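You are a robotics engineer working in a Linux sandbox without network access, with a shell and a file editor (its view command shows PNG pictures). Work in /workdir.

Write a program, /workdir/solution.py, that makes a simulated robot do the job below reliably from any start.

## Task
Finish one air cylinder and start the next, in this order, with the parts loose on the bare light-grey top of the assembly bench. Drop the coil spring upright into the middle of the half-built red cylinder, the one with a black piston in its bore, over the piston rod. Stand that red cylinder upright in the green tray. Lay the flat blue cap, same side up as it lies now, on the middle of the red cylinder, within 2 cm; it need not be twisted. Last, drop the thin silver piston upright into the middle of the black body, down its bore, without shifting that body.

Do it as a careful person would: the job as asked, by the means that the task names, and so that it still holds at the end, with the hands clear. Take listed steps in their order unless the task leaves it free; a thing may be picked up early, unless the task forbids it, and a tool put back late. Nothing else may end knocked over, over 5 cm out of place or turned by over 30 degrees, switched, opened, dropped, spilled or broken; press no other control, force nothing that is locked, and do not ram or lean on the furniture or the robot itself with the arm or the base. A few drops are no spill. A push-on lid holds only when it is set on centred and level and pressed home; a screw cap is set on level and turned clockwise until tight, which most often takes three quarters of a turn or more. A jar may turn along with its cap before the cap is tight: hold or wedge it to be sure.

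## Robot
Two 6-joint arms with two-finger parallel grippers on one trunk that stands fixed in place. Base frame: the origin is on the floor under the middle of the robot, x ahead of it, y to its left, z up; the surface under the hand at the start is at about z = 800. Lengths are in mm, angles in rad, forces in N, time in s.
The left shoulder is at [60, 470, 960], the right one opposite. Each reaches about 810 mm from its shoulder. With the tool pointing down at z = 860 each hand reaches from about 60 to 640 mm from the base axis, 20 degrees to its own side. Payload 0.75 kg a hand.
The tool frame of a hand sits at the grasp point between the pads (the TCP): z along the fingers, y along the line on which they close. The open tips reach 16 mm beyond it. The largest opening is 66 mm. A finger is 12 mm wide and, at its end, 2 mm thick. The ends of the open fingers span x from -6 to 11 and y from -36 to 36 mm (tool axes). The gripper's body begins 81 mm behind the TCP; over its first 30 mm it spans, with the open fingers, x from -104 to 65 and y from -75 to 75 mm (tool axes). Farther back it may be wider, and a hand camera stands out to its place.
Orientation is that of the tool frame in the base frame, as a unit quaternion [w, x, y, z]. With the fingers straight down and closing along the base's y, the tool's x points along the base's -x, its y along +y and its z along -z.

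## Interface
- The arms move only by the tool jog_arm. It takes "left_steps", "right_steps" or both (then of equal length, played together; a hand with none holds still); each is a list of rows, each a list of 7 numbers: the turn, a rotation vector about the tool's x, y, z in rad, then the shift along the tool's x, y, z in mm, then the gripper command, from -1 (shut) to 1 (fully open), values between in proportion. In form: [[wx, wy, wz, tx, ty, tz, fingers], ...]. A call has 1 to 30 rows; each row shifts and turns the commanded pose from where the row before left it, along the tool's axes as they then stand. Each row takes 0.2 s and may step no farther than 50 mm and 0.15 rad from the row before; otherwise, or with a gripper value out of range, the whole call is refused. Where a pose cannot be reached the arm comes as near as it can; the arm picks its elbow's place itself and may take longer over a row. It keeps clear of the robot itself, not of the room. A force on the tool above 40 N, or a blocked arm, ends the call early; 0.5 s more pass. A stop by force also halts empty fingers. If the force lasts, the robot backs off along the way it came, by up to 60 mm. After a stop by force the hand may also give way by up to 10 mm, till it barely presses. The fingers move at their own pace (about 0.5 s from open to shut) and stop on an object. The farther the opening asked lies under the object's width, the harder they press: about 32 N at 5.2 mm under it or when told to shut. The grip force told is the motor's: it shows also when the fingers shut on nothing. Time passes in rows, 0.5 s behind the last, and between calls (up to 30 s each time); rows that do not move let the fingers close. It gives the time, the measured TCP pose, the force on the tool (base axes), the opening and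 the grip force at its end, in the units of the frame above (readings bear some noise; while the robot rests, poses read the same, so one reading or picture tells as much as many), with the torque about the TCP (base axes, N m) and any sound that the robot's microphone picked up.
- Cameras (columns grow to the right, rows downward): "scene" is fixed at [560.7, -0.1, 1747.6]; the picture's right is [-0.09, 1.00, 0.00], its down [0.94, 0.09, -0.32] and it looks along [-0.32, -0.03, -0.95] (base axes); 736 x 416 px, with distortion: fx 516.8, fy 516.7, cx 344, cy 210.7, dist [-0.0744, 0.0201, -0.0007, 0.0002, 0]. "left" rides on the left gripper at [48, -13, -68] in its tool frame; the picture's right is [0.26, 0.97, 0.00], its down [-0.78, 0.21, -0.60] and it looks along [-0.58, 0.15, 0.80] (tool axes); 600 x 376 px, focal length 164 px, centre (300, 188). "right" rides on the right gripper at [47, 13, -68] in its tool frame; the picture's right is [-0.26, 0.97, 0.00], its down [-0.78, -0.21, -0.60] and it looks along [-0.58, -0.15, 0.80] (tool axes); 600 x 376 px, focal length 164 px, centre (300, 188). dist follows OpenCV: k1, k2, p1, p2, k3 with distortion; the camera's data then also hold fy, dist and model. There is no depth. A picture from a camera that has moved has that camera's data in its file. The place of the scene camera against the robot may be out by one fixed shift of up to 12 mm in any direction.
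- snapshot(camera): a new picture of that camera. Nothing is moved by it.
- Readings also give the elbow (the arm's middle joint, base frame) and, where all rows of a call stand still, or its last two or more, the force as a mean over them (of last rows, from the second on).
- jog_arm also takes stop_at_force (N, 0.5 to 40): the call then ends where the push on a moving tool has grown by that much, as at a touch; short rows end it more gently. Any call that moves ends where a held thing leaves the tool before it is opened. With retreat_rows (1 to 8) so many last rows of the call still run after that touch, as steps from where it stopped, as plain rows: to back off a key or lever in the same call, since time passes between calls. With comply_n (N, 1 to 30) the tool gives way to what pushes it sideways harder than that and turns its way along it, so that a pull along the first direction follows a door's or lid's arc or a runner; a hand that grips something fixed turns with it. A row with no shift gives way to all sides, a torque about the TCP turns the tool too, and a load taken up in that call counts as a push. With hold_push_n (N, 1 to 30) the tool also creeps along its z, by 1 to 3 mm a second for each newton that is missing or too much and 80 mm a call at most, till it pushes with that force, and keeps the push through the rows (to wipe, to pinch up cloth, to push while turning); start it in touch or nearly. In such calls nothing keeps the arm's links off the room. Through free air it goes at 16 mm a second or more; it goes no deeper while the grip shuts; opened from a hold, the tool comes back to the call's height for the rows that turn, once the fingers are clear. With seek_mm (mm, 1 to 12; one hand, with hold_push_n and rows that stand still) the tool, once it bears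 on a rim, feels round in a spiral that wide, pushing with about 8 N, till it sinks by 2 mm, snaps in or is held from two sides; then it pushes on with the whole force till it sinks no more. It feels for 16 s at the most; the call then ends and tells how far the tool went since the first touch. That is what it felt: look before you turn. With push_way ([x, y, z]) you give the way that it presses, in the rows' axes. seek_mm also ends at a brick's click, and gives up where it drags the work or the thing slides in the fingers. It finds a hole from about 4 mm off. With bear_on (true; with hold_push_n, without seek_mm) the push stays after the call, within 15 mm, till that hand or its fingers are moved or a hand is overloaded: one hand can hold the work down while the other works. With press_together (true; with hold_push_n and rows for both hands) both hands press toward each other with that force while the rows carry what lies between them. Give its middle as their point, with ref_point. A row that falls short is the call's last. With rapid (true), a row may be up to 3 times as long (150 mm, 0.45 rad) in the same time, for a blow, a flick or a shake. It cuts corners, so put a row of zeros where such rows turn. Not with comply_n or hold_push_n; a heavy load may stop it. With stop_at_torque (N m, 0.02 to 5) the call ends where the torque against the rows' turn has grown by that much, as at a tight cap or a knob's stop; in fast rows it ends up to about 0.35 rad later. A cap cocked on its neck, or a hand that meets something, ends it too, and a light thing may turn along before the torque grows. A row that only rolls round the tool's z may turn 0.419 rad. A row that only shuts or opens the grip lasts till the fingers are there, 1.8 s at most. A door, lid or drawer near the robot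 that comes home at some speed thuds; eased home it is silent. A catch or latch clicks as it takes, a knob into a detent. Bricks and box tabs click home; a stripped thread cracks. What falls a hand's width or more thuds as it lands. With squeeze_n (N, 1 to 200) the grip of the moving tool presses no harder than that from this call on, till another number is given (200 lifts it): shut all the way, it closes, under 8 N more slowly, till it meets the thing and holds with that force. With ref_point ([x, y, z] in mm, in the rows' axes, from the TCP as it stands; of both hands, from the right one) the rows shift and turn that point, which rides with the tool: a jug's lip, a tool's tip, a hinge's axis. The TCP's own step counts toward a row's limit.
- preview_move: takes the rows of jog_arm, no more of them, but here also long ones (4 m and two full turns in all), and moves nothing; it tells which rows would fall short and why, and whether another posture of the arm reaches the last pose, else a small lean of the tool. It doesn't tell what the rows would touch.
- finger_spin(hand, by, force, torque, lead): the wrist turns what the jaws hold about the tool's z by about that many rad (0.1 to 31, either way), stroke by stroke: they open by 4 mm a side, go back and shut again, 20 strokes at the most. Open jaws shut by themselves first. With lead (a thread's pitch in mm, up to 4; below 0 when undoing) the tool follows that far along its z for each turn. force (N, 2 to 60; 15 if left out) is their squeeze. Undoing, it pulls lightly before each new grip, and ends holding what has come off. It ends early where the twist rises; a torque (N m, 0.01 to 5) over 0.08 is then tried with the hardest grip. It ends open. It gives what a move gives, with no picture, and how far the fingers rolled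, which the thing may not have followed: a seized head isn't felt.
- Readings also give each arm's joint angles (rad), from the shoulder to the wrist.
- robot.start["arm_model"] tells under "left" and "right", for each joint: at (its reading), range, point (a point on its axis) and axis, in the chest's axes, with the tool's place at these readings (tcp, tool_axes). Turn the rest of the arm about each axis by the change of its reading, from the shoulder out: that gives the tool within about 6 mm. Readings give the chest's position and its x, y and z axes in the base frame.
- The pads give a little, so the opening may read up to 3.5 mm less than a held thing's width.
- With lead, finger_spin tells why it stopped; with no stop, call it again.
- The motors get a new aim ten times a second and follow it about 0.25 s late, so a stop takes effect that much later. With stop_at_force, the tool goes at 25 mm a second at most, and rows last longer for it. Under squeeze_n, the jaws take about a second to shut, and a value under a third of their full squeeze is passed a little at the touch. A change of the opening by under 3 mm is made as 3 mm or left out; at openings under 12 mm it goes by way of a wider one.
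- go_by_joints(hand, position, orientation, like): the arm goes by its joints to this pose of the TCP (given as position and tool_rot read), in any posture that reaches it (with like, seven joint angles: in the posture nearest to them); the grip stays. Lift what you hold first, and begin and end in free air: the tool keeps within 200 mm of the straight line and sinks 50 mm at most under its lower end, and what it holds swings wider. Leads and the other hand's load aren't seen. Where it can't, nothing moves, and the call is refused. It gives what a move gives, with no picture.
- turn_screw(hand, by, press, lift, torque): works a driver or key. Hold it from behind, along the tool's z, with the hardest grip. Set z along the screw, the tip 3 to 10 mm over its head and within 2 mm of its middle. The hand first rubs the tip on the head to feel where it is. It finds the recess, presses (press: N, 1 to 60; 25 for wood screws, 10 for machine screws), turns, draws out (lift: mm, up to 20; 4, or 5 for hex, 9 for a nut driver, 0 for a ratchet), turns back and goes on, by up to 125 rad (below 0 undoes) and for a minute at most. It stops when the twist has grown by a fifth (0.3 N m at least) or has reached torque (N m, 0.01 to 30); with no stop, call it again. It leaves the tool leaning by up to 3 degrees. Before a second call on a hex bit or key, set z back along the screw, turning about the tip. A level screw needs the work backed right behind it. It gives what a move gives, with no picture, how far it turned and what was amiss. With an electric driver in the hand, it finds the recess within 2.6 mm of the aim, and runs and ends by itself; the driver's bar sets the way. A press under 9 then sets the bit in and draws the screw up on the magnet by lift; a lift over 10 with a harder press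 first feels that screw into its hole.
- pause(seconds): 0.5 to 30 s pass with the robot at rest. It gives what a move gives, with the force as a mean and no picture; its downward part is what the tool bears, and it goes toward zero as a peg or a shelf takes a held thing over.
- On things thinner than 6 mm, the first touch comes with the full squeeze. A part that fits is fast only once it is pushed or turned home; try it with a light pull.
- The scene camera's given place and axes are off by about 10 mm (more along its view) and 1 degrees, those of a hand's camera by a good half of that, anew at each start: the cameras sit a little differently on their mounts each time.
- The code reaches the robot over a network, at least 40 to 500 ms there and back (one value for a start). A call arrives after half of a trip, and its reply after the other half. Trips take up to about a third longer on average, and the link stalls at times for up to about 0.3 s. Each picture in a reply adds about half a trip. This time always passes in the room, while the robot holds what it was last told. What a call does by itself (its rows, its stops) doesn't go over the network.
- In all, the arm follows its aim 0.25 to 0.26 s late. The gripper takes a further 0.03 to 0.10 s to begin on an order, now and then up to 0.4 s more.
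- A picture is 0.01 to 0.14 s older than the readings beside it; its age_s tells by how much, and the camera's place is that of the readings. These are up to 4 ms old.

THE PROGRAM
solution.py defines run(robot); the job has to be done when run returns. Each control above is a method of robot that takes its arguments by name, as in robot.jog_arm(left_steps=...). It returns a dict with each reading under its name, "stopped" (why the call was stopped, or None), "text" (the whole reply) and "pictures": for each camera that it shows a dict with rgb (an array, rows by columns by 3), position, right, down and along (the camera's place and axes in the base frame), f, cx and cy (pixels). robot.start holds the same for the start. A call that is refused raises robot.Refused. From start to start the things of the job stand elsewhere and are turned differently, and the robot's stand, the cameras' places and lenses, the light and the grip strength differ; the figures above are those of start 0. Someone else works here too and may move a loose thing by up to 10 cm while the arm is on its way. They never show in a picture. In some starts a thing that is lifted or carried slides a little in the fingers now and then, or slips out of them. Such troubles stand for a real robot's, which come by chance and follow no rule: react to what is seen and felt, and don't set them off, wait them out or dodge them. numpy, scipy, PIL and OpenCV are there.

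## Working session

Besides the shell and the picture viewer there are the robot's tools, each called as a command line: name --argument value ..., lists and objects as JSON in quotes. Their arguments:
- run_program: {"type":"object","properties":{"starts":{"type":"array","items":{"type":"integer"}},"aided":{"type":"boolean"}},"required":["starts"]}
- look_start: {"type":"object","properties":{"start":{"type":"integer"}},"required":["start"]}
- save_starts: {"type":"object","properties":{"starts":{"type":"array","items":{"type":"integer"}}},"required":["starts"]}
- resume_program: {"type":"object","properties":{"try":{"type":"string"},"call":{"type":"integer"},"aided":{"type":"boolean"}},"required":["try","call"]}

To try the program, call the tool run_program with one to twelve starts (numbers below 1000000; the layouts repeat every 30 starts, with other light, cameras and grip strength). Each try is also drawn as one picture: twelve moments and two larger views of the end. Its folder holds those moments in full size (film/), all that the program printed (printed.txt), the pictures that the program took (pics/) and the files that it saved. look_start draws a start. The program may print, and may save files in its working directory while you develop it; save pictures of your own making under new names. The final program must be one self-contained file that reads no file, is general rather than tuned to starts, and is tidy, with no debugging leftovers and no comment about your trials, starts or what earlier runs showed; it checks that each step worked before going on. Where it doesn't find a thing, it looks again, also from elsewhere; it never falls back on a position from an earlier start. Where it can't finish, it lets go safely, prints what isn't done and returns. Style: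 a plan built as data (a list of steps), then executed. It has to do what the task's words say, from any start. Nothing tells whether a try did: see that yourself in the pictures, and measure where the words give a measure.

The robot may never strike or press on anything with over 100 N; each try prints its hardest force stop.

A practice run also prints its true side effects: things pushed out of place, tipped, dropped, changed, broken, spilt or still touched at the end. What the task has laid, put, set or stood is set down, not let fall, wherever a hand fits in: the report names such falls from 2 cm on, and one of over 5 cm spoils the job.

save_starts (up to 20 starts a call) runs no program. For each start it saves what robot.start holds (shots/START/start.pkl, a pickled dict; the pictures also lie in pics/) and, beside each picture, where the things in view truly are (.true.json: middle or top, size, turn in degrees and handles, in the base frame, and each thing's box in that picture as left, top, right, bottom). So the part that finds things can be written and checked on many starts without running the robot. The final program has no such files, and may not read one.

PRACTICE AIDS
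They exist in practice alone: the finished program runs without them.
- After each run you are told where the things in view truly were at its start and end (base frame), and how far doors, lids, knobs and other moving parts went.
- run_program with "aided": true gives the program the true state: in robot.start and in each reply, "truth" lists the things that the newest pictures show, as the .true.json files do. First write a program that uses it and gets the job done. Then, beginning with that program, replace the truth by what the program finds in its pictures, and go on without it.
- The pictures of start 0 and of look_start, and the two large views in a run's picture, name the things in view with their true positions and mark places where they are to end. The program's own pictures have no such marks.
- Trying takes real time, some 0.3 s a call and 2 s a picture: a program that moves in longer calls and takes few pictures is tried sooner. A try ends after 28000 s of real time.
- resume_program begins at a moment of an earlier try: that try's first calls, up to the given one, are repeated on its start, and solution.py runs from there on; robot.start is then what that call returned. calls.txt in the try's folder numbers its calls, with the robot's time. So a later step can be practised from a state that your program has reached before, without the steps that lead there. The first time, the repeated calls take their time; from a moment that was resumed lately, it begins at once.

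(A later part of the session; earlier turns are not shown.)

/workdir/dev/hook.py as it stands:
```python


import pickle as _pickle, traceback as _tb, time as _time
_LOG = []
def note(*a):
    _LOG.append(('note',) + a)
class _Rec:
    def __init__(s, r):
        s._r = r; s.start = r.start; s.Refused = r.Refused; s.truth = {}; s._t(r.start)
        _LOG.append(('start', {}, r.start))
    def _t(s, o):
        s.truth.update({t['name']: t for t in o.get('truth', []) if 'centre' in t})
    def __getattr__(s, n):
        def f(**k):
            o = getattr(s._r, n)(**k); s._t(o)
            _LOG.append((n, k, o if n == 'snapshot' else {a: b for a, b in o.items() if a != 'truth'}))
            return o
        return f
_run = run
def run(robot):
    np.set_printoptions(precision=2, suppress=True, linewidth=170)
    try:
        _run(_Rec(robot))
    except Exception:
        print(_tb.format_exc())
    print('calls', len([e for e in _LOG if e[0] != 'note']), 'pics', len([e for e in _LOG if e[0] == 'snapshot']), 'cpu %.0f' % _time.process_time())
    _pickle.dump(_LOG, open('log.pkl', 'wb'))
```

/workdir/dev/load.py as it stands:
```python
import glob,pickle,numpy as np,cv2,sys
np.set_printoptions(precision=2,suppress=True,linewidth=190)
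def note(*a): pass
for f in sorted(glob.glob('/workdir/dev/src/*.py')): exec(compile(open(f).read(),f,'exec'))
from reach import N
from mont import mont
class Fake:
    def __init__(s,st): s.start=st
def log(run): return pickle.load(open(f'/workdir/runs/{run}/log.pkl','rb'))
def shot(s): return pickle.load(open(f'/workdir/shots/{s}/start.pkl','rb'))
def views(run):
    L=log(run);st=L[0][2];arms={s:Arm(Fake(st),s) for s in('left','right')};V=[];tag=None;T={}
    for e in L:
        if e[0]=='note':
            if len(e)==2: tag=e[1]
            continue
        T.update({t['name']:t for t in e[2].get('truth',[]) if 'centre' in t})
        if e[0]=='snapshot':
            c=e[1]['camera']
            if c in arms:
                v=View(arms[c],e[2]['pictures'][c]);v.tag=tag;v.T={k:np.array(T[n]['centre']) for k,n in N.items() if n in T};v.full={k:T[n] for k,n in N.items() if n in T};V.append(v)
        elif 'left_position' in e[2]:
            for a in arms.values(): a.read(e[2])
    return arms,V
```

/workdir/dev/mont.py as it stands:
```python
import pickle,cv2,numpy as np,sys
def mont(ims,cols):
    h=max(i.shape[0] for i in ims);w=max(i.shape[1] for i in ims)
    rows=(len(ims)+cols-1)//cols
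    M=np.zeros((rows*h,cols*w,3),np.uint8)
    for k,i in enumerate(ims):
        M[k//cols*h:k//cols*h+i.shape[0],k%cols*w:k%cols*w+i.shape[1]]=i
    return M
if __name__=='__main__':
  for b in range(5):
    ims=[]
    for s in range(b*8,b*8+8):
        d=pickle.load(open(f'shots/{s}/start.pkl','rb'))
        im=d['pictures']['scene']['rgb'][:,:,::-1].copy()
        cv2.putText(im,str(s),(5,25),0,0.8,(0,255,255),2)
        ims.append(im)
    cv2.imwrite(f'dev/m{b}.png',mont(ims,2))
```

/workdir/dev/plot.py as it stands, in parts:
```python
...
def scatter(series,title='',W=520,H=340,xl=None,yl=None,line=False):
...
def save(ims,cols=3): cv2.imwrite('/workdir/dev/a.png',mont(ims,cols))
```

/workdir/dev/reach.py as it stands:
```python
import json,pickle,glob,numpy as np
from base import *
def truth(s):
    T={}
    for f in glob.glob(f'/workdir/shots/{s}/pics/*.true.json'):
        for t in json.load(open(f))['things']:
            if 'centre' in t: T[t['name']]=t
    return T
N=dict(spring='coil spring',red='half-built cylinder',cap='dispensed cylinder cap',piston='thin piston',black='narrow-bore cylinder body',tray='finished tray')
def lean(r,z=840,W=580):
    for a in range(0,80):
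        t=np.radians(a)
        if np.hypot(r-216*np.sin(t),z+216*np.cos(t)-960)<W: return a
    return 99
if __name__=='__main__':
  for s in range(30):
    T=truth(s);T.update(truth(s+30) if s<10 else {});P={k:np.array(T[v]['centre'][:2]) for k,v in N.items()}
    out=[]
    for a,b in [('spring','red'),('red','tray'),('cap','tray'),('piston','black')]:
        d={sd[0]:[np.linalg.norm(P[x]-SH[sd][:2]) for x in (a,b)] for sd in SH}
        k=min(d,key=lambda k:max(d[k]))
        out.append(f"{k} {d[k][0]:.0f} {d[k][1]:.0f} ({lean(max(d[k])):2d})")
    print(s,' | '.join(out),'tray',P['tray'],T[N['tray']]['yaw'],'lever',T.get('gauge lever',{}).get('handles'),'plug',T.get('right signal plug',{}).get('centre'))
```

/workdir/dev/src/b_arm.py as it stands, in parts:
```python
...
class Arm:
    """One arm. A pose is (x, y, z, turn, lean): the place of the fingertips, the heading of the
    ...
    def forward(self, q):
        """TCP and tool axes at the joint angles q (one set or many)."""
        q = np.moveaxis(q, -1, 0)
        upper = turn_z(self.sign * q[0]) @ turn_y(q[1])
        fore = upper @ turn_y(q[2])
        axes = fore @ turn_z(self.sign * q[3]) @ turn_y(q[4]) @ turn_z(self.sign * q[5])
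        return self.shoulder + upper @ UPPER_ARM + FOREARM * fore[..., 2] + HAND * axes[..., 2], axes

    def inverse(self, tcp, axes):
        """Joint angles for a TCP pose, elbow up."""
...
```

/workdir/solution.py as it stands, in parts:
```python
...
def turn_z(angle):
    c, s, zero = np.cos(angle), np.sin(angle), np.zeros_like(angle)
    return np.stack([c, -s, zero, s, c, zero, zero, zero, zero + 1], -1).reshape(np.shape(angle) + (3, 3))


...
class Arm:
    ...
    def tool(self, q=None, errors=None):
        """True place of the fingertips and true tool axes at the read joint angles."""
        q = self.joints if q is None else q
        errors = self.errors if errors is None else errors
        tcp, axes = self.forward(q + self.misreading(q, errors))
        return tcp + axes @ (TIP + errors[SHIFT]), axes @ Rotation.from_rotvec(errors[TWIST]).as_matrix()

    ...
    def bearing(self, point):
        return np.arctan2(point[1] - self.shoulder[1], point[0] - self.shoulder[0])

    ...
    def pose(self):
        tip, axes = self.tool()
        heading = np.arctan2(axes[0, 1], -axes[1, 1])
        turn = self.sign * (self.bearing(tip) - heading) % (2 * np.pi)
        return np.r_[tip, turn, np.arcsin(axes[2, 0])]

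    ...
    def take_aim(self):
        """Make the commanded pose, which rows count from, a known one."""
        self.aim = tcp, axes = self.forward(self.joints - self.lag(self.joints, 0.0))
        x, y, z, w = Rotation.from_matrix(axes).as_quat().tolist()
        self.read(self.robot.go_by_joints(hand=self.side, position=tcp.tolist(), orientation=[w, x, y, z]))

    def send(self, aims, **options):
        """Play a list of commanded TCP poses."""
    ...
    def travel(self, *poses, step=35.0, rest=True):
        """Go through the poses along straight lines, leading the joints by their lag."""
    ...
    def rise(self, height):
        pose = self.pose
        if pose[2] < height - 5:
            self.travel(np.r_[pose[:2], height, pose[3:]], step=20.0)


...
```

View /workdir/dev/a.png

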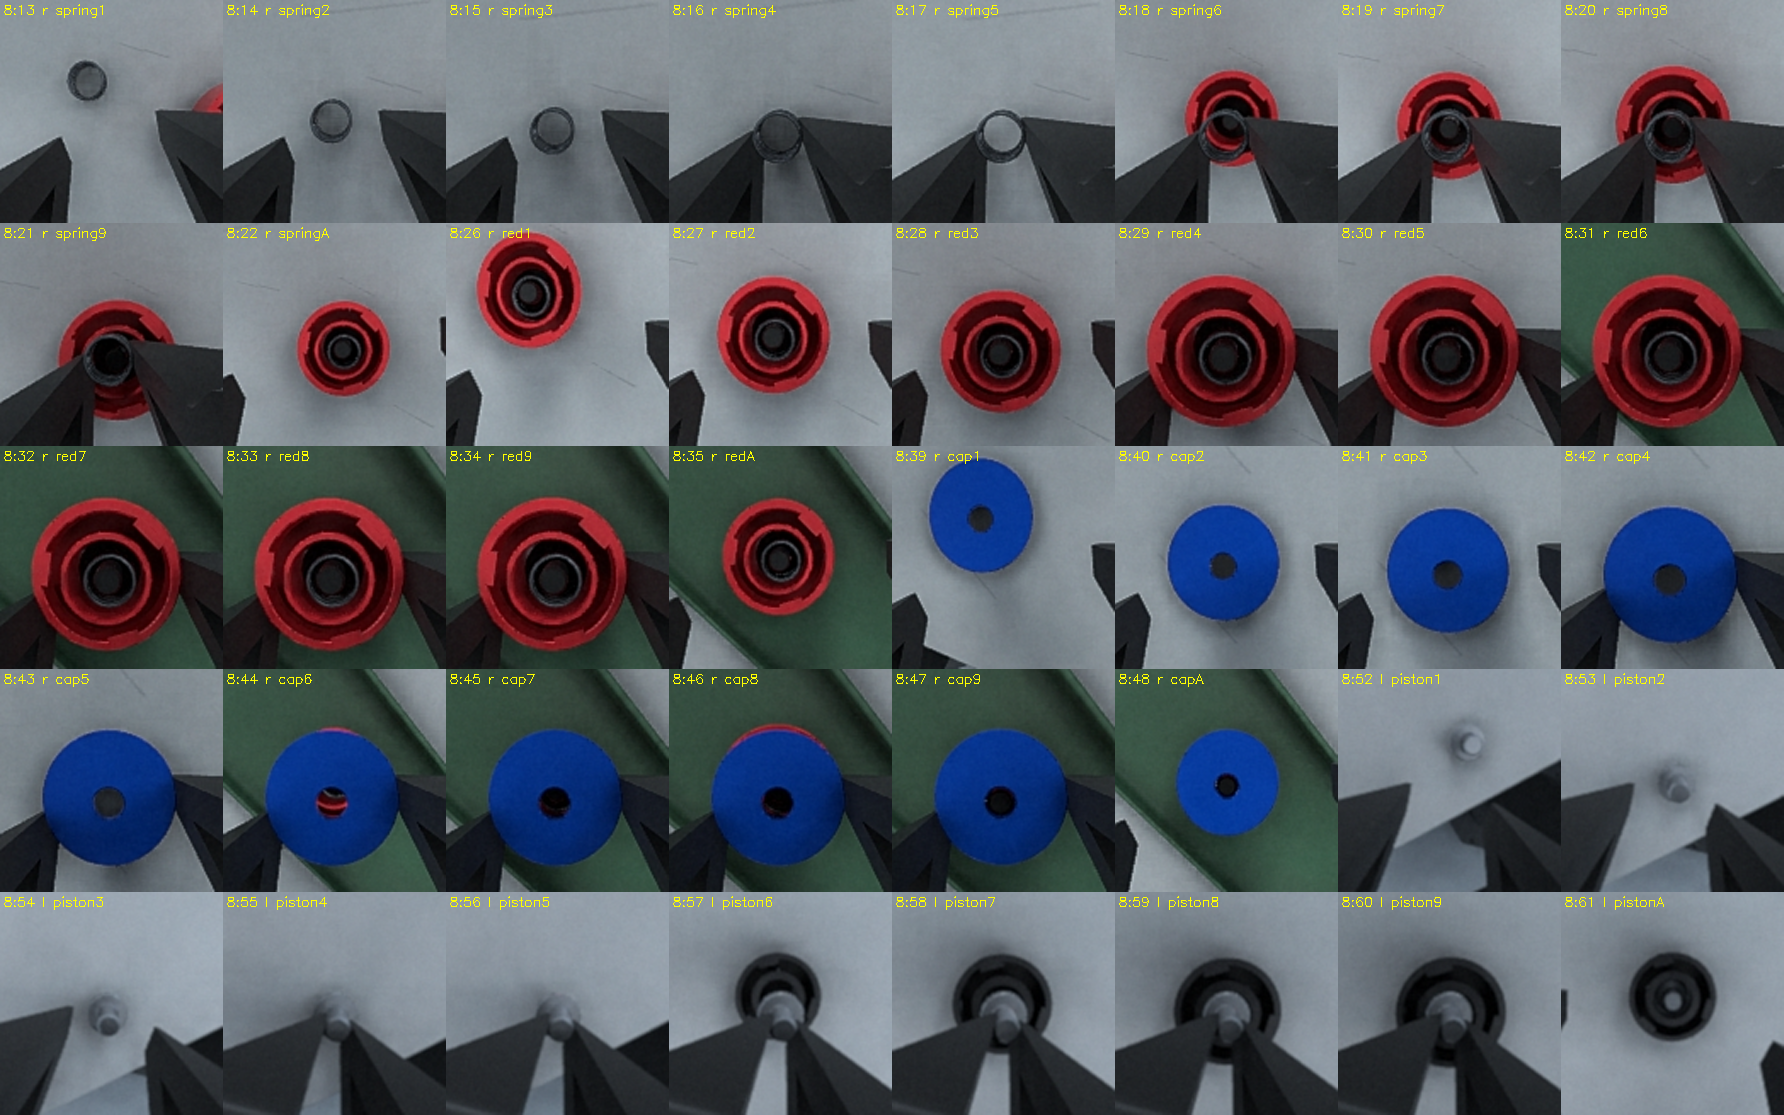

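```bash
cd /workdir/dev; cat plot.py; cat >> load.py <<'E'
def fused(a,o):
    s=a.side;q0=np.delete(o[s+'_joint angles'],2);p=np.array(o[s+'_position']);w,x,y,z=o[s+'_tool_rot'];R=Rotation.from_quat([x,y,z,w]).as_matrix()
    def e(q):
        t,B=a.forward(q);return np.r_[(t-p)/0.07,Rotation.from_matrix(B@R.T).as_rotvec()/0.0008,(q-q0)/0.0005]
    r=e(q0);J=np.array([(e(q0+1e-6*d)-r)/1e-6 for d in np.eye(6)]).T
    return q0-np.linalg.lstsq(J,r,rcond=None)[0]
def moves(run):
    L=log(run);st=L[0][2];arms={s:Arm(Fake(st),s) for s in('left','right')};out=[];tag=None
    for e in L:
        if e[0]=='note':
            if len(e)==2: tag=e[1]
        elif e[0]=='go_by_joints':
            w,x,y,z=e[1]['orientation'];arms[e[1]['hand']].aim=(np.array(e[1]['position']),Rotation.from_quat([x,y,z,w]).as_matrix())
        elif e[0]=='jog_arm':
            for s,a in arms.items():
                if s+'_steps' not in e[1]: continue
                p,R=a.aim;Q=[]
                for r in e[1][s+'_steps']: p=p+R@r[3:6];R=R@Rotation.from_rotvec(r[:3]).as_matrix();Q.append(a.inverse(p,R))
                a.aim=(p,R);out.append(dict(arm=a,tag=tag,Q=np.array(Q),qc=Q[-1],q=fused(a,e[2]),n=len(Q),t=e[2]['clock'],o=e[2]))
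    return out
E
cat > t4.py <<'E'
from load import *
M=moves('010_start8');p=None
for m in M:
    if m['tag'] in('spring6','spring7','spring8','piston3','piston7') :
        print(m['tag'],m['n'],'%.1f'%m['t'],'dc',((m['qc']-p['qc'])*1000)[[0,1,2,4]].round(1),'dq',((m['q']-p['q'])*1000)[[0,1,2,3,4]].round(1),'err',((m['q']-m['qc'])*1000)[[0,1,2,3,4]].round(1),m['o'][m['arm'].side+'_force'])
    p=m
E
python t4.py
```

```text
import cv2,numpy as np
from mont import mont
def scatter(series,title='',W=520,H=340,xl=None,yl=None,line=False):
    im=np.full((H,W,3),255,np.uint8);al=np.concatenate([np.array(s).reshape(-1,2) for s in series])
    xl=xl or (al[:,0].min(),al[:,0].max()+1e-9);yl=yl or (al[:,1].min(),al[:,1].max()+1e-9)
    X=lambda x:int(40+(x-xl[0])/(xl[1]-xl[0])*(W-50));Y=lambda y:int(H-20-(y-yl[0])/(yl[1]-yl[0])*(H-40))
    for lim,ax in [(xl,0),(yl,1)]:
        st=10**np.floor(np.log10((lim[1]-lim[0])/4));st*=[k for k in (1,2,5,10) if (lim[1]-lim[0])/(st*k)<12][0]
        for v in np.arange(np.ceil(lim[0]/st),lim[1]/st+1e-6)*st:
            if ax==0: cv2.line(im,(X(v),20),(X(v),H-20),(220,)*3);cv2.putText(im,'%g'%round(v,6),(X(v)-8,H-5),0,0.35,(0,0,0))
            else: cv2.line(im,(40,Y(v)),(W,Y(v)),(220,)*3);cv2.putText(im,'%g'%round(v,6),(2,Y(v)+3),0,0.35,(0,0,0))
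    cols=[(200,0,0),(0,0,220),(0,150,0),(0,140,220),(160,0,160),(120,120,0),(0,0,0),(128,128,128)]
    for k,s in enumerate(series):
        s=np.array(s).reshape(-1,2)
        for i,(x,y) in enumerate(s):
            cv2.circle(im,(X(x),Y(y)),2,cols[k%8],-1)
            if line and i: cv2.line(im,(X(s[i-1][0]),Y(s[i-1][1])),(X(x),Y(y)),cols[k%8])
    cv2.putText(im,title,(45,14),0,0.5,(0,0,0));return im
def save(ims,cols=3): cv2.imwrite('/workdir/dev/a.png',mont(ims,cols))
spring6 3 102.1 dc [  0.2  32.5  19.9 -28.6] dq [ -1.1   3.6  22.5  -6.9 -34.3] err [ 1.5  2.3  8.8  0.4 -5.4] [-1.7, -2.0, 4.8]
spring6 1 103.0 dc [-1.8  3.4 -2.7 -0.9] dq [-0.   6.7 -0.5 -3.7 -0.5] err [ 3.3  5.6 11.  -3.8 -5. ] [-9.9, -10.2, 2.0]
spring6 1 104.0 dc [ 0.6  5.1 -5.8  0.8] dq [-0.   1.5 -0.3  0.3  0.6] err [ 2.6  2.  16.6 -3.4 -5.2] [-8.1, -7.8, 4.0]
spring6 1 104.9 dc [ 0.3  6.1 -7.6  1.6] dq [-0.   8.1 -5.8  0.2 -1. ] err [ 2.3  4.1 18.3 -3.2 -7.8] [-12.5, -14.4, 2.0]
spring6 1 105.8 dc [ 0.1  1.3  0.  -1.3] dq [-0.1  0.9 -1.7 -0.   0.7] err [ 2.1  3.6 16.6 -3.1 -5.8] [-11.6, -12.9, 1.7]
spring6 1 106.7 dc [ 0.4  0.6  1.4 -1.9] dq [-0.1  0.2 -0.1 -0.  -0.2] err [ 1.6  3.3 15.  -2.8 -4.1] [-3.0, -2.9, 4.1]
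spring6 1 107.7 dc [ 0.6  0.3  1.9 -2.1] dq [-0.   0.3  0.   0.  -0.1] err [ 0.9  3.3 13.2 -2.4 -2.1] [-2.5, -2.3, 3.1]
spring7 1 109.0 dc [ 0.1  0.9  1.9 -2.7] dq [ 0.1  0.4 -0.1  0.  -0.2] err [ 1.   2.8 11.2 -2.1  0.3] [-1.4, -2.5, 4.1]
spring7 1 109.9 dc [-0.2  0.6  2.4 -3. ] dq [-0.3  0.2  0.7 -0.4 -2.5] err [ 0.8  2.3  9.5 -2.2  0.8] [-2.3, -2.7, 3.7]
spring7 1 110.8 dc [ 0.7 -0.2  3.8 -3.5] dq [ 0.3  0.2  0.9 -1.7 -4.4] err [ 0.4  2.7  6.6 -3.3 -0. ] [1.5, 2.1, 5.7]
spring7 1 111.7 dc [ 0.8 -2.4  8.  -5.4] dq [-0.  -0.   7.4 -1.2 -4. ] err [-0.5  5.1  6.  -3.7  1.3] [2.9, 2.4, 4.6]
spring7 1 112.6 dc [ 1.6  3.2 -2.4 -0.6] dq [ 0.4 -0.3  2.  -0.6 -1.8] err [-1.7  1.6 10.3 -3.7  0.1] [-2.3, -4.7, 4.0]
spring7 1 113.5 dc [ 1.4  3.9 -3.8 -0. ] dq [ 1.5  7.5 -2.3 -0.2 -0.2] err [-1.6  5.1 11.7 -3.4 -0.1] [-12.3, -14.8, 1.9]
spring7 1 114.4 dc [-1.7  4.1 -4.1 -0.3] dq [ 0.8  2.6 -0.4  0.5 -0.6] err [ 0.9  3.7 15.4 -3.4 -0.4] [-11.3, -12.7, 2.5]
spring7 1 115.3 dc [-2.8  4.2 -4.2 -0.4] dq [ 0.2  2.6 -1.2  0.  -1.1] err [ 3.8  2.1 18.4 -4.3 -1.1] [-11.0, -10.0, 2.1]
spring8 1 116.5 dc [ 0.   2.   1.7 -3.6] dq [-0.3  5.  -0.6  0.2 -2.6] err [ 3.5  5.2 16.1 -3.8 -0.1] [-11.9, -12.6, 1.6]
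spring8 1 117.4 dc [ 0.   2.   1.6 -3.6] dq [ 0.4  1.2 -0.5 -0.7 -4.2] err [ 3.9  4.4 13.9 -4.  -0.7] [-8.1, -6.9, 4.4]
spring8 1 118.3 dc [ 0.   2.   1.6 -3.6] dq [-0.4  1.5  0.2  0.4 -4.1] err [ 3.5  3.8 12.5 -3.3 -1.2] [-6.0, -6.9, 3.9]
spring8 1 119.2 dc [ 0.   2.   1.6 -3.6] dq [-0.1  1.1 -0.9 -0.1 -2. ] err [ 3.4  2.9 10.1 -3.   0.4] [-4.6, -2.8, 4.6]
spring8 1 120.1 dc [ 0.   2.   1.5 -3.5] dq [ 0.1  1.4  1.2 -1.6 -6.5] err [ 3.5  2.3  9.7 -4.2 -2.5] [0.2, -0.3, 5.2]
spring8 1 121.0 dc [ 0.   2.1  1.5 -3.5] dq [-0.2  0.2  0.2 -0.4 -2. ] err [ 3.3  0.4  8.4 -4.3 -1. ] [0.8, -0.1, 6.0]
spring8 1 121.9 dc [ 0.   2.1  1.5 -3.5] dq [ 0.1  0.5  0.9 -0.2 -5.1] err [ 3.4 -1.2  7.8 -4.  -2.5] [1.7, 3.8, 8.0]
spring8 1 122.8 dc [ 0.   2.1  1.4 -3.5] dq [-0.1  0.3  0.7 -1.3 -3.8] err [ 3.3 -3.   7.1 -5.  -2.9] [2.1, 1.8, 7.9]
piston3 1 286.2 dc [-2.8  1.5  4.3 -6. ] dq [-3.6  1.8 -1.5 -0.3 -7.1] err [ 3.9  4.7  4.6 -8.5  7.3] [-4.1, 5.1, 5.0]
piston3 1 287.1 dc [ 3.1 -2.8 11.2 -8. ] dq [ 0.1  0.1  0.4 -1.6 -6.7] err [ 0.9  7.6 -6.2 -7.1  8.6] [2.0, -3.6, 5.9]
piston3 1 288.0 dc [ 3.  -5.9 16.  -9.8] dq [ 2.8 -0.1 14.  -5.1 -9. ] err [ 0.6 13.4 -8.3 -8.7  9.4] [4.9, -5.4, 3.7]
piston3 1 288.9 dc [-0.3  3.5  1.2 -4.7] dq [ 0.7  0.5  1.  -0.2 -2. ] err [ 1.6 10.4 -8.4 -8.1 12.1] [2.7, -4.6, 5.4]
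piston3 1 289.8 dc [-2.   3.6  1.  -4.8] dq [ 0.  -0.4  1.2 -0.2 -3.7] err [ 3.7  6.4 -8.2 -8.4 13.2] [1.2, -2.6, 5.7]
piston3 1 290.7 dc [-2.5  2.7  2.5 -5.4] dq [  0.2   2.4   3.   -1.6 -10.5] err [  6.4   6.1  -7.8 -10.3   8. ] [1.5, -4.5, 6.8]
piston3 1 291.6 dc [-3.   1.1  5.1 -6.4] dq [-3.   1.   2.9 -0.1 -3.1] err [  6.4   6.1 -10.  -10.7  11.3] [1.8, -4.6, 7.3]
piston3 1 292.5 dc [ 2.5  3.1  2.  -4.8] dq [-0.3  0.2  5.9 -0.1 -6.9] err [ 3.7  3.2 -6.1 -8.4  9.2] [1.5, -3.4, 6.9]
piston3 1 293.4 dc [ 2.4  5.6 -2.2 -3.2] dq [ 0.6  7.2 -0.3 -3.1 -0. ] err [ 1.9  4.8 -4.3 -9.6 12.4] [0.4, 2.7, 5.5]
piston3 1 294.2 dc [ 3.   7.6 -5.5 -1.9] dq [ 1.7  8.4 -0.2 -1.3 -3.9] err [ 0.6  5.5  1.  -8.9 10.3] [-1.9, 5.3, 5.5]
piston3 1 295.3 dc [0. 0. 0. 0.] dq [ 0.5  0.3  0.7  4.7 -6.8] err [ 1.   5.8  1.7 -4.2  3.5] [-0.8, 1.1, 3.9]
piston7 1 308.5 dc [-2.1  2.2  0.  -2.4] dq [ 0.   0.9 -1.8  0.   0.3] err [ 1.4  3.5 15.3  0.4 -2. ] [-12.8, 12.6, 0.5]
piston7 1 309.4 dc [-2.1  1.   2.1 -3.2] dq [-0.9  1.9 -0.7 -0.3 -0.7] err [ 2.6  4.4 12.5 -0.5  0.6] [-9.4, 7.6, 2.9]
piston7 1 310.3 dc [-0.1  0.3  3.2 -3.5] dq [-0.7  0.7 -0.8  0.2 -4.3] err [ 2.1  4.8  8.5 -0.  -0.2] [-2.5, 1.1, 4.6]
piston7 1 311.3 dc [ 0.7 -2.7  8.4 -5.6] dq [-0.2 -0.1  3.1 -0.3 -7.6] err [ 1.2  7.3  3.2  0.4 -2.2] [4.1, -4.7, 5.7]
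piston7 1 312.1 dc [ 0.9 -4.3 11.2 -6.8] dq [-0.1  0.5  7.9 -0.1 -4.8] err [ 0.2 12.2 -0.1  1.2 -0.2] [6.3, -6.2, 5.2]
piston7 1 313.0 dc [ 1.1  1.2  1.8 -2.9] dq [ 0.1  0.1  0.9 -0.1  0. ] err [-0.9 11.1 -1.1  1.8  2.7] [5.6, -4.7, 4.0]
piston7 1 313.9 dc [ 0.9  2.1  0.3 -2.3] dq [-0.1  0.5  0.6 -0.3 -3. ] err [-1.9  9.5 -0.7  2.   2. ] [5.4, -4.7, 4.6]
piston7 1 314.8 dc [ 1.4  1.4  1.4 -2.7] dq [ 2.  -0.1  2.3 -1.8 -3.2] err [-1.3  8.   0.1  1.   1.5] [4.6, -3.7, 5.0]
piston7 1 315.7 dc [-2.   1.2  1.8 -3.1] dq [ 0.2  0.6  2.3  0.4 -4.8] err [ 0.9  7.4  0.7  0.8 -0.2] [4.4, -5.2, 5.8]
piston7 1 316.6 dc [-2.6  1.   2.2 -3.3] dq [-1.3  0.3  1.4  0.1 -1.8] err [ 2.2  6.7 -0.1  0.3  1.3] [4.8, -5.6, 5.4]
piston7 1 317.6 dc [-0.6  1.6  1.1 -2.7] dq [-0.3 -0.1  1.3 -0.1 -1.4] err [2.5 5.  0.2 0.1 2.6] [1.4, -2.1, 5.7]
piston7 1 318.4 dc [-0.   2.   0.3 -2.4] dq [-0.   1.   0.8 -0.2 -3.2] err [2.6 3.9 0.7 0.1 1.8] [1.7, -2.6, 6.8]
piston7 1 319.3 dc [ 0.   1.5  1.2 -2.7] dq [-0.5  1.9  0.1  0.1 -0.3] err [ 2.   4.3 -0.5  0.4  4.3] [-0.3, -1.1, 5.6]
piston7 1 320.2 dc [ 1.2  2.   0.2 -2.2] dq [-0.2  0.1  1.6  0.2 -5.5] err [0.6 2.3 0.9 1.3 1. ] [2.9, -3.3, 6.1]
piston7 1 321.2 dc [ 0.8 -0.1  2.8 -2.7] dq [ 0.   2.   1.9 -0.4 -4. ] err [-0.1  4.5 -0.   1.4 -0.4] [4.1, -3.6, 6.7]
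```

```bash
cd /workdir/dev; cat > t5.py <<'E'
from load import *
from plot import *
M=moves('010_start8');ims=[]
for p,m in zip(M,M[1:]):
    a=m['arm'];t,R=a.forward(m['q']);J=[]
    for d in np.eye(6):
        t2,R2=a.forward(m['q']+1e-6*d);J.append(np.r_[(t2-t)/1e-3,Rotation.from_matrix(R2@R.T).as_rotvec()/1e-6])
    m['tau']=np.array(J)@np.r_[m['o'][a.side+'_force'],m['o'][a.side+'_moment']];m['dq']=(m['q']-p['q'])*1e3;m['dc']=(m['qc']-p['qc'])*1e3;m['e']=(m['q']-m['qc'])*1e3;m['e0']=(p['q']-m['qc'])*1e3
for side in('right',):
  S=[m for m in M[1:] if m['n']==1 and m['arm'].side==side and m['tag'][-1] in'2367']
  for j in(0,1,2,4):
    ims.append(scatter([[(m['e'][j],m['tau'][j]) for m in S if f(m['dq'][j])] for f in(lambda d:d>1,lambda d:d<-1,lambda d:abs(d)<=1)],f'tau vs err {j}',W=480,H=300))
    ims.append(scatter([[(m['e0'][j],m['dq'][j]) for m in S if m['tag'][:3]==k] for k in('spr','red','cap')],f'dq vs err before {j}',W=480,H=300))
save(ims,4)
for m in M:
    if m['tag'] in('spring6','spring7') : print(m['tag'],'dc',m['dc'][[1,2,4]].round(1),'dq',m['dq'][[1,2,4]].round(1),'err',m['e'][[1,2,4]].round(1),m['tau'][[1,2,4]])
E
python t5.py
```

```text
spring6 dc [ 32.5  19.9 -28.6] dq [  3.6  22.5 -34.3] err [ 2.3  8.8 -5.4] [-2.36 -0.72  0.39]
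spring6 dc [ 3.4 -2.7 -0.9] dq [ 6.7 -0.5 -0.5] err [ 5.6 11.  -5. ] [0.11 3.32 2.47]
spring6 dc [ 5.1 -5.8  0.8] dq [ 1.5 -0.3  0.6] err [ 2.  16.6 -5.2] [-1.11  2.    2.01]
spring6 dc [ 6.1 -7.6  1.6] dq [ 8.1 -5.8 -1. ] err [ 4.1 18.3 -7.8] [0.56 4.66 3.33]
spring6 dc [ 1.3  0.  -1.3] dq [ 0.9 -1.7  0.7] err [ 3.6 16.6 -5.8] [0.69 4.39 3.15]
spring6 dc [ 0.6  1.4 -1.9] dq [ 0.2 -0.1 -0.2] err [ 3.3 15.  -4.1] [-1.56  0.21  0.95]
spring6 dc [ 0.3  1.9 -2.1] dq [ 0.3  0.  -0.1] err [ 3.3 13.2 -2.1] [-1.06  0.32  0.86]
spring7 dc [ 0.9  1.9 -2.7] dq [ 0.4 -0.1 -0.2] err [ 2.8 11.2  0.3] [-1.71 -0.19  0.71]
spring7 dc [ 0.6  2.4 -3. ] dq [ 0.2  0.7 -2.5] err [2.3 9.5 0.8] [-1.38  0.18  0.88]
spring7 dc [-0.2  3.8 -3.5] dq [ 0.2  0.9 -4.4] err [ 2.7  6.6 -0. ] [-3.15 -2.27 -0.4 ]
spring7 dc [-2.4  8.  -5.4] dq [-0.   7.4 -4. ] err [5.1 6.  1.3] [-2.66 -2.27 -0.57]
spring7 dc [ 3.2 -2.4 -0.6] dq [-0.3  2.  -1.8] err [ 1.6 10.3  0.1] [-1.48  0.43  1.07]
spring7 dc [ 3.9 -3.8 -0. ] dq [ 7.5 -2.3 -0.2] err [ 5.1 11.7 -0.1] [1.02 5.09 3.64]
spring7 dc [ 4.1 -4.1 -0.3] dq [ 2.6 -0.4 -0.6] err [ 3.7 15.4 -0.4] [0.71 4.5  3.42]
spring7 dc [ 4.2 -4.2 -0.4] dq [ 2.6 -1.2 -1.1] err [ 2.1 18.4 -1.1] [0.8  4.07 3.09]
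```

View /workdir/dev/a.png

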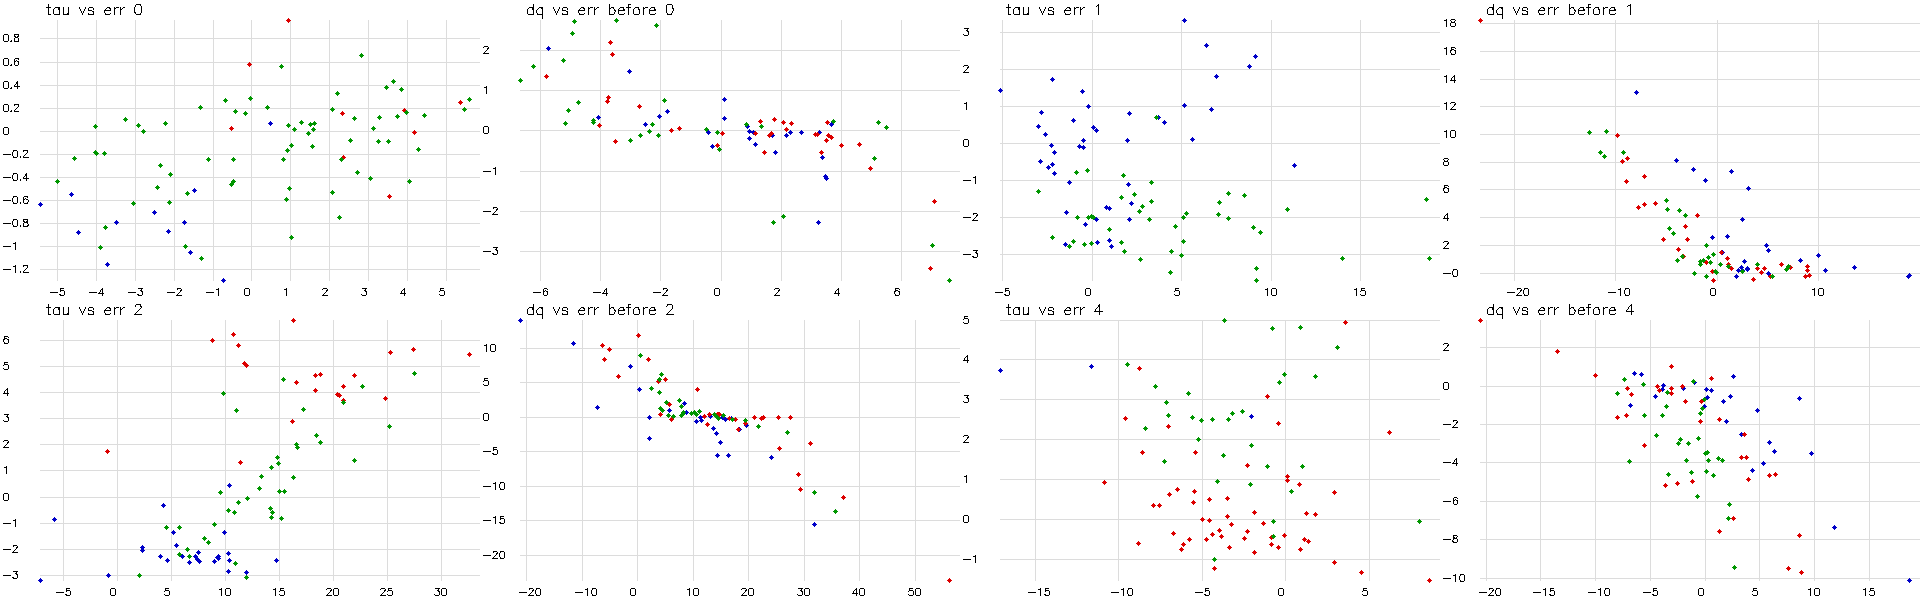

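```bash
cd /workdir/dev; cat > p3.py <<'E'
def run(robot):
    a = Arm(robot, 'right')
    a.rise(1060); a.travel((330, -250, 1060, a.pose[3], 0), (330, -250, 1040, 0.6, 0.2))
    P = np.array([440, -150, 980, 0.3, 0.3]); O = turn_z(a.bearing(P)); d = O @ np.array([-0.25, 0.7, -1])
    for tag, st, n, rows in [('a', 0.3, 40, 1), ('b', 0.3, 40, 1), ('c', 1, 30, 1), ('d', 3, 22, 1), ('e', 3, 22, 4)]:
        note('move'); a.travel(P - np.r_[20 * d, 0, 0], P, rest=False)
        a.send([(a.aim[0] + 6 * d, a.aim[1])]); note(tag)
        for k in range(n): a.send([(a.aim[0] + st * d * (i + 1) / rows, a.aim[1]) for i in range(rows)])
    for tag, st, n in [('f', 0.0005, 40), ('g', 0.004, 25)]:
        note('move'); a.travel(P + [0, 0, 20, 0, 0], P, rest=False); q = a.inverse(*a.aim); dq = np.array([1, 1, 1, 1, -1, 1]); q = q + 0.02 * dq
        a.send([a.forward(q)]); note(tag)
        for k in range(n): q = q + st * dq; a.send([a.forward(q)])
E
cat src/*.py p3.py hook.py > ../solution.py
cat > t6.py <<'E'
from load import *
from plot import *
M=moves(sys.argv[1]);ims=[]
for tags in('ab','c','de','f','g'):
  for j in(0,1,2,4):
    S=[[m for m in M if m['tag']==t] for t in tags]
    ims.append(scatter([[((m['qc'][j]-S[0][0]['qc'][j])*1e3,(m['q'][j]-m['qc'][j])*1e3) for m in s] for s in S],f'{tags} err vs cmd {j}',W=480,H=260,line=True))
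save(ims,4)
E
```

```text
(no output)
```

run_program --starts '[8]' --aided true

```text
start 8: the program ran to its end; ended at 240 s after 236 calls; force stops 0; side effects: none; picture: runs/011_start8/film.png
truly, at the start (base frame, mm): coil spring middle [475.0, 8.0, 807.0], turned 133.0 degrees; half-built cylinder middle [475.0, -58.0, 812.0], turned -90.0 degrees; finished tray top [470.0, -234.0, 803.0], turned 42.0 degrees; dispensed cylinder cap middle [305.0, -87.0, 804.0], turned 57.0 degrees; thin piston middle [269.0, 115.0, 810.0], turned 154.0 degrees; narrow-bore cylinder body middle [435.0, 122.0, 811.0], turned 63.0 degrees; wide piston middle [475.0, -58.0, 813.0], turned -105.0 degrees; finished tray middle [470.0, -234.0, 807.0], turned 42.0 degrees; left signal plug middle [707.0, 117.0, 851.0], turned -90.0 degrees; wide-bore cylinder body middle [698.0, 315.0, 981.0], turned -78.0 degrees; left signal cable middle [740.0, 151.0, 858.0]
truly, at the end (base frame, mm): coil spring middle [475.0, 8.0, 807.0], turned 133.0 degrees; half-built cylinder middle [475.0, -58.0, 812.0], turned -90.0 degrees; finished tray top [470.0, -234.0, 803.0], turned 42.0 degrees; dispensed cylinder cap middle [305.0, -87.0, 804.0], turned 57.0 degrees; thin piston middle [269.0, 115.0, 810.0], turned 154.0 degrees; narrow-bore cylinder body middle [435.0, 122.0, 811.0], turned 63.0 degrees; wide piston middle [475.0, -58.0, 813.0], turned -105.0 degrees; finished tray middle [470.0, -234.0, 807.0], turned 42.0 degrees; right plug front thumb screw middle [684.0, -238.0, 860.0], turned to 0.0 degrees (shut 0.0, open 270.0); right signal plug middle [707.0, -238.0, 851.0], turned -90.0 degrees; right signal cable middle [741.0, -211.0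, 862.0]; left signal plug middle [707.0, 117.0, 851.0], turned -90.0 degrees; wide-bore cylinder body middle [698.0, 315.0, 981.0], turned -78.0 degrees; left signal cable middle [740.0, 151.0, 858.0]
truly, parts that move: right plug front thumb screw turns from 0 (shut) to 270 (open) degrees: 0 at the start, 0 to 0 on the way, 0 at the end
calls 237 pics 0 cpu 1
```

```bash
cd /workdir/dev; python t6.py 011_start8
```

```text
(no output)
```

View /workdir/dev/a.png

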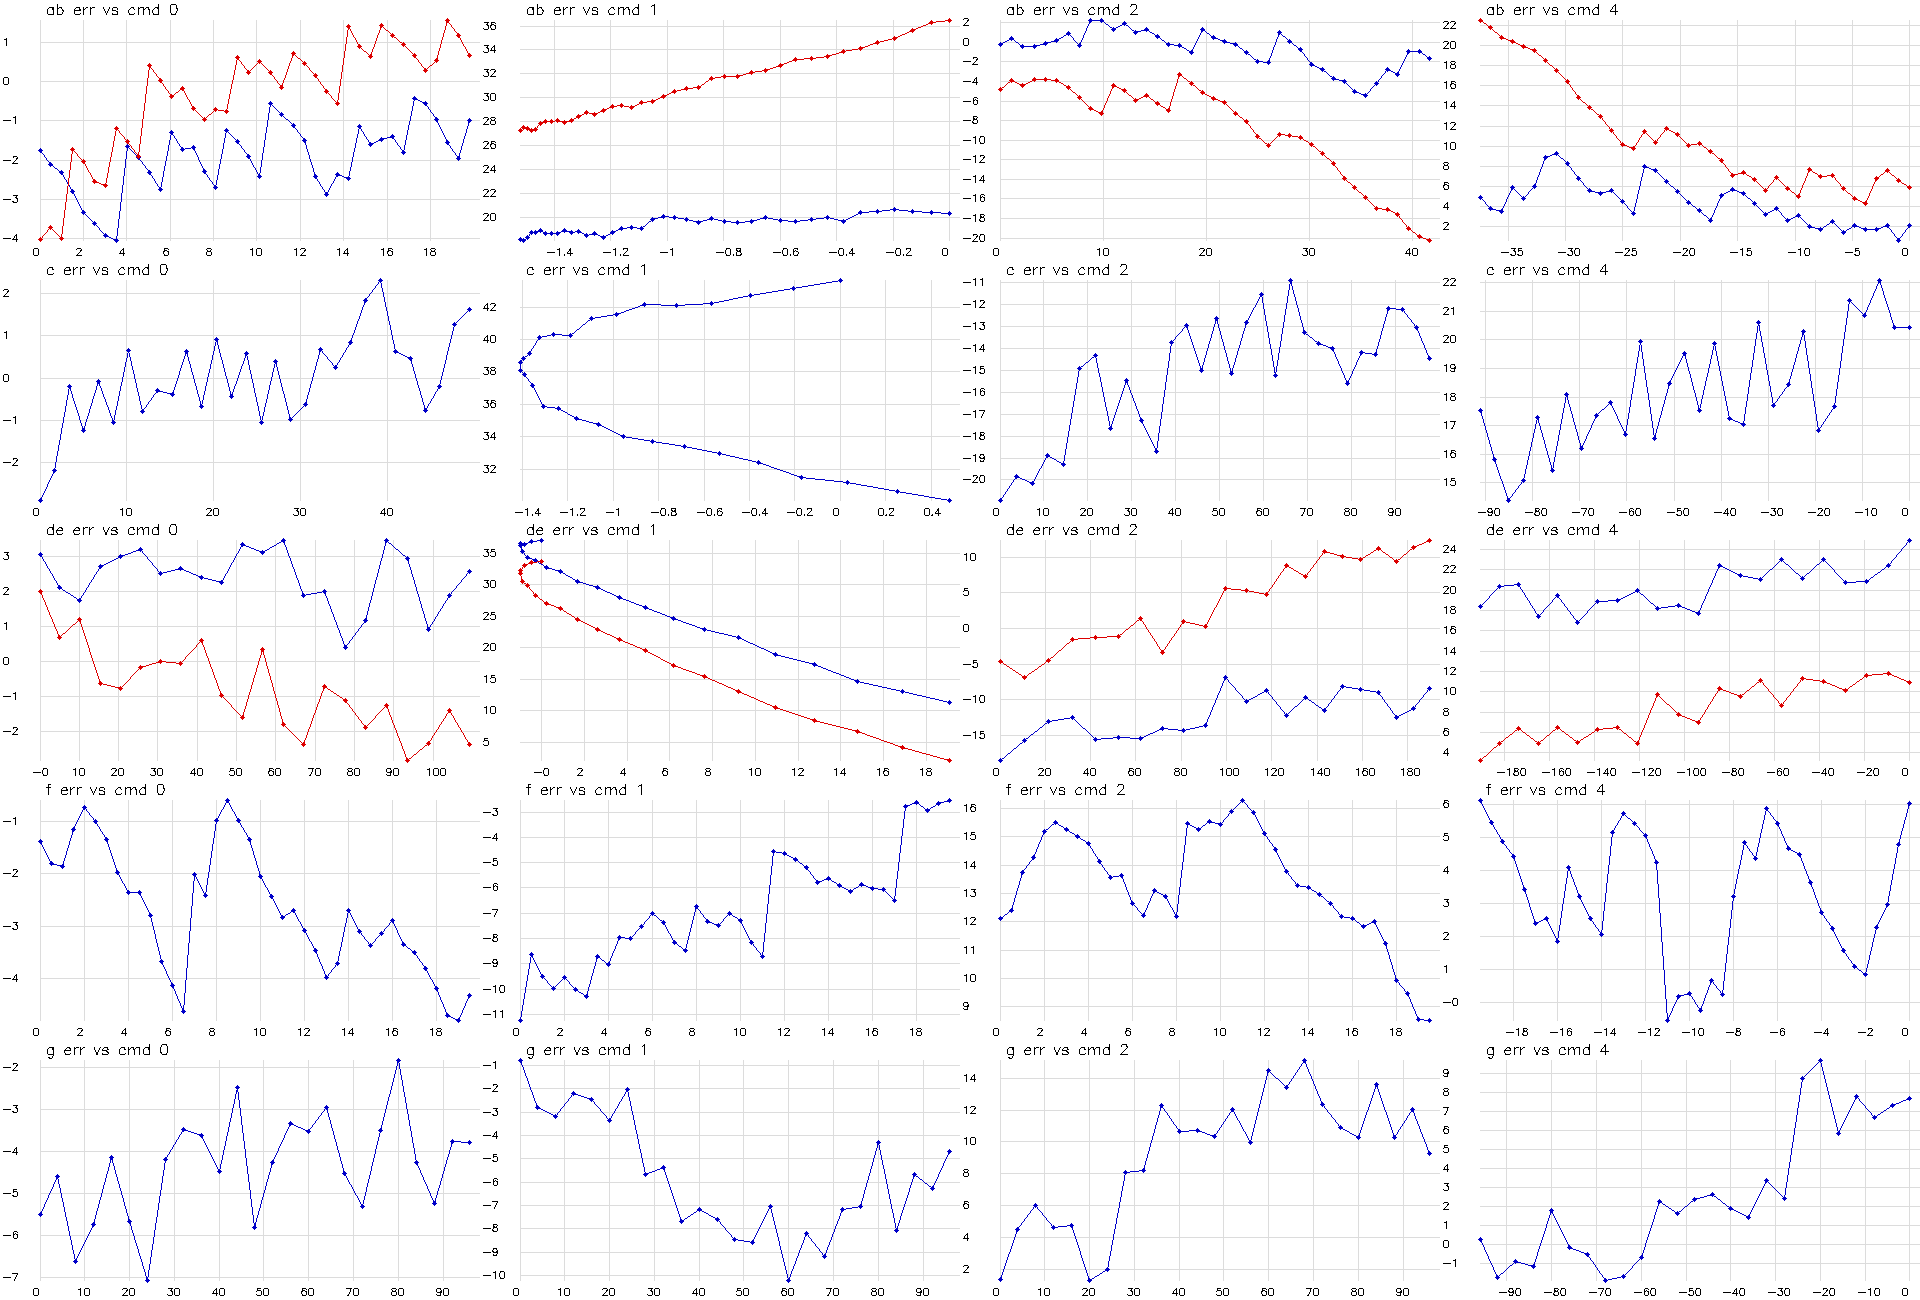

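```bash
cd /workdir/dev; cat > p3.py <<'E'
from scipy.optimize import nnls
def mono(a, goal, pace, gain, reset=False):
    O = turn_z(a.bearing(goal)); G = []; way = 0
    while len(G) < 40:
        tip = a.tool()[0]; gap = O.T @ (goal - tip); G.append(gap)
        if gap[2] > -0.4: break
        J = O.T @ ((a.tool(a.joints + 1e-3 * np.eye(6))[0] - tip).T / 1e-3)
        S = np.array([1, 1, -1]); A = J[:, [1, 2, 4]] * S
        x = nnls(np.array([A[0], 0.5 * A[2], 20.0 * S]), [gain * gap[0], 0.5 * np.clip(gap[2], -pace, -0.7), 0])[0]
        dq = np.zeros(6); dq[[1, 2, 4]] = x * S
        dq[0] = (gain * gap[1] * (abs(gap[1]) > 0.2)) / J[1, 0]
        if abs(gap[1]) > 0.35:
            if way * dq[0] < 0: dq[0] += np.sign(dq[0]) * 0.0025
            way = np.sign(dq[0])
        a.send([a.forward(a.inverse(*a.aim) + dq)])
    return np.array(G)
def trans(a, goal, pace, gain):
    O = turn_z(a.bearing(goal)); G = []; way = 0
    while len(G) < 40:
        gap = O.T @ (goal - a.tool()[0]); G.append(gap)
        if gap[2] > -0.4: break
        dz = np.clip(gap[2], -pace, -0.7)
        dr = np.clip(gain * (gap[0] + 0.05 * max(-gap[2] - 3, 0)), 0.35 * dz, -0.1 * dz)
        dt = gain * gap[1] * (abs(gap[1]) > 0.2)
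        if abs(gap[1]) > 0.35:
            if way * dt < 0: dt += np.sign(dt) * 1.3
            way = np.sign(dt)
        a.send([(a.aim[0] + O @ [dr, dt, dz], a.aim[1])])
    return np.array(G)
def run(robot):
    a = Arm(robot, 'right')
    a.rise(1060); a.travel((330, -250, 1060, a.pose[3], 0), (330, -250, 1040, 0.6, 0.2))
    for P in ([330, -200, 850, 0.3, 0.25], [420, -120, 850, 0.3, 0.25], [520, -20, 850, 0.3, 0.4]):
        P = np.array(P, float); O = turn_z(a.bearing(P))
        for f, pace, gain in [(trans, 1.0, 0.7), (mono, 1.0, 0.7), (mono, 2.0, 0.8), (mono, 0.7, 0.5)]:
            R = []
            for k in range(3):
                a.travel(P + np.r_[O @ [5, 0, 32], 0, 0]); a.take_aim(); a.travel(P + np.r_[O @ [1, 0, 18], 0, 0], rest=False)
                R.append(f(a, P[:3], pace, gain))
            E = np.concatenate([g[g[:, 2] > -6] for g in R]); note('R', f.__name__, R)
            print(P[0], f.__name__, pace, 'first', np.mean([g[0, :2] for g in R], 0), 'mean', E[:, :2].mean(0), 'rms', np.sqrt((E[:, :2] ** 2).mean(0)), 'n', [len(g) for g in R], 'over', np.array([g[-1, 2] for g in R]))
E
cat src/*.py p3.py hook.py > ../solution.py
```

```text
(no output)
```

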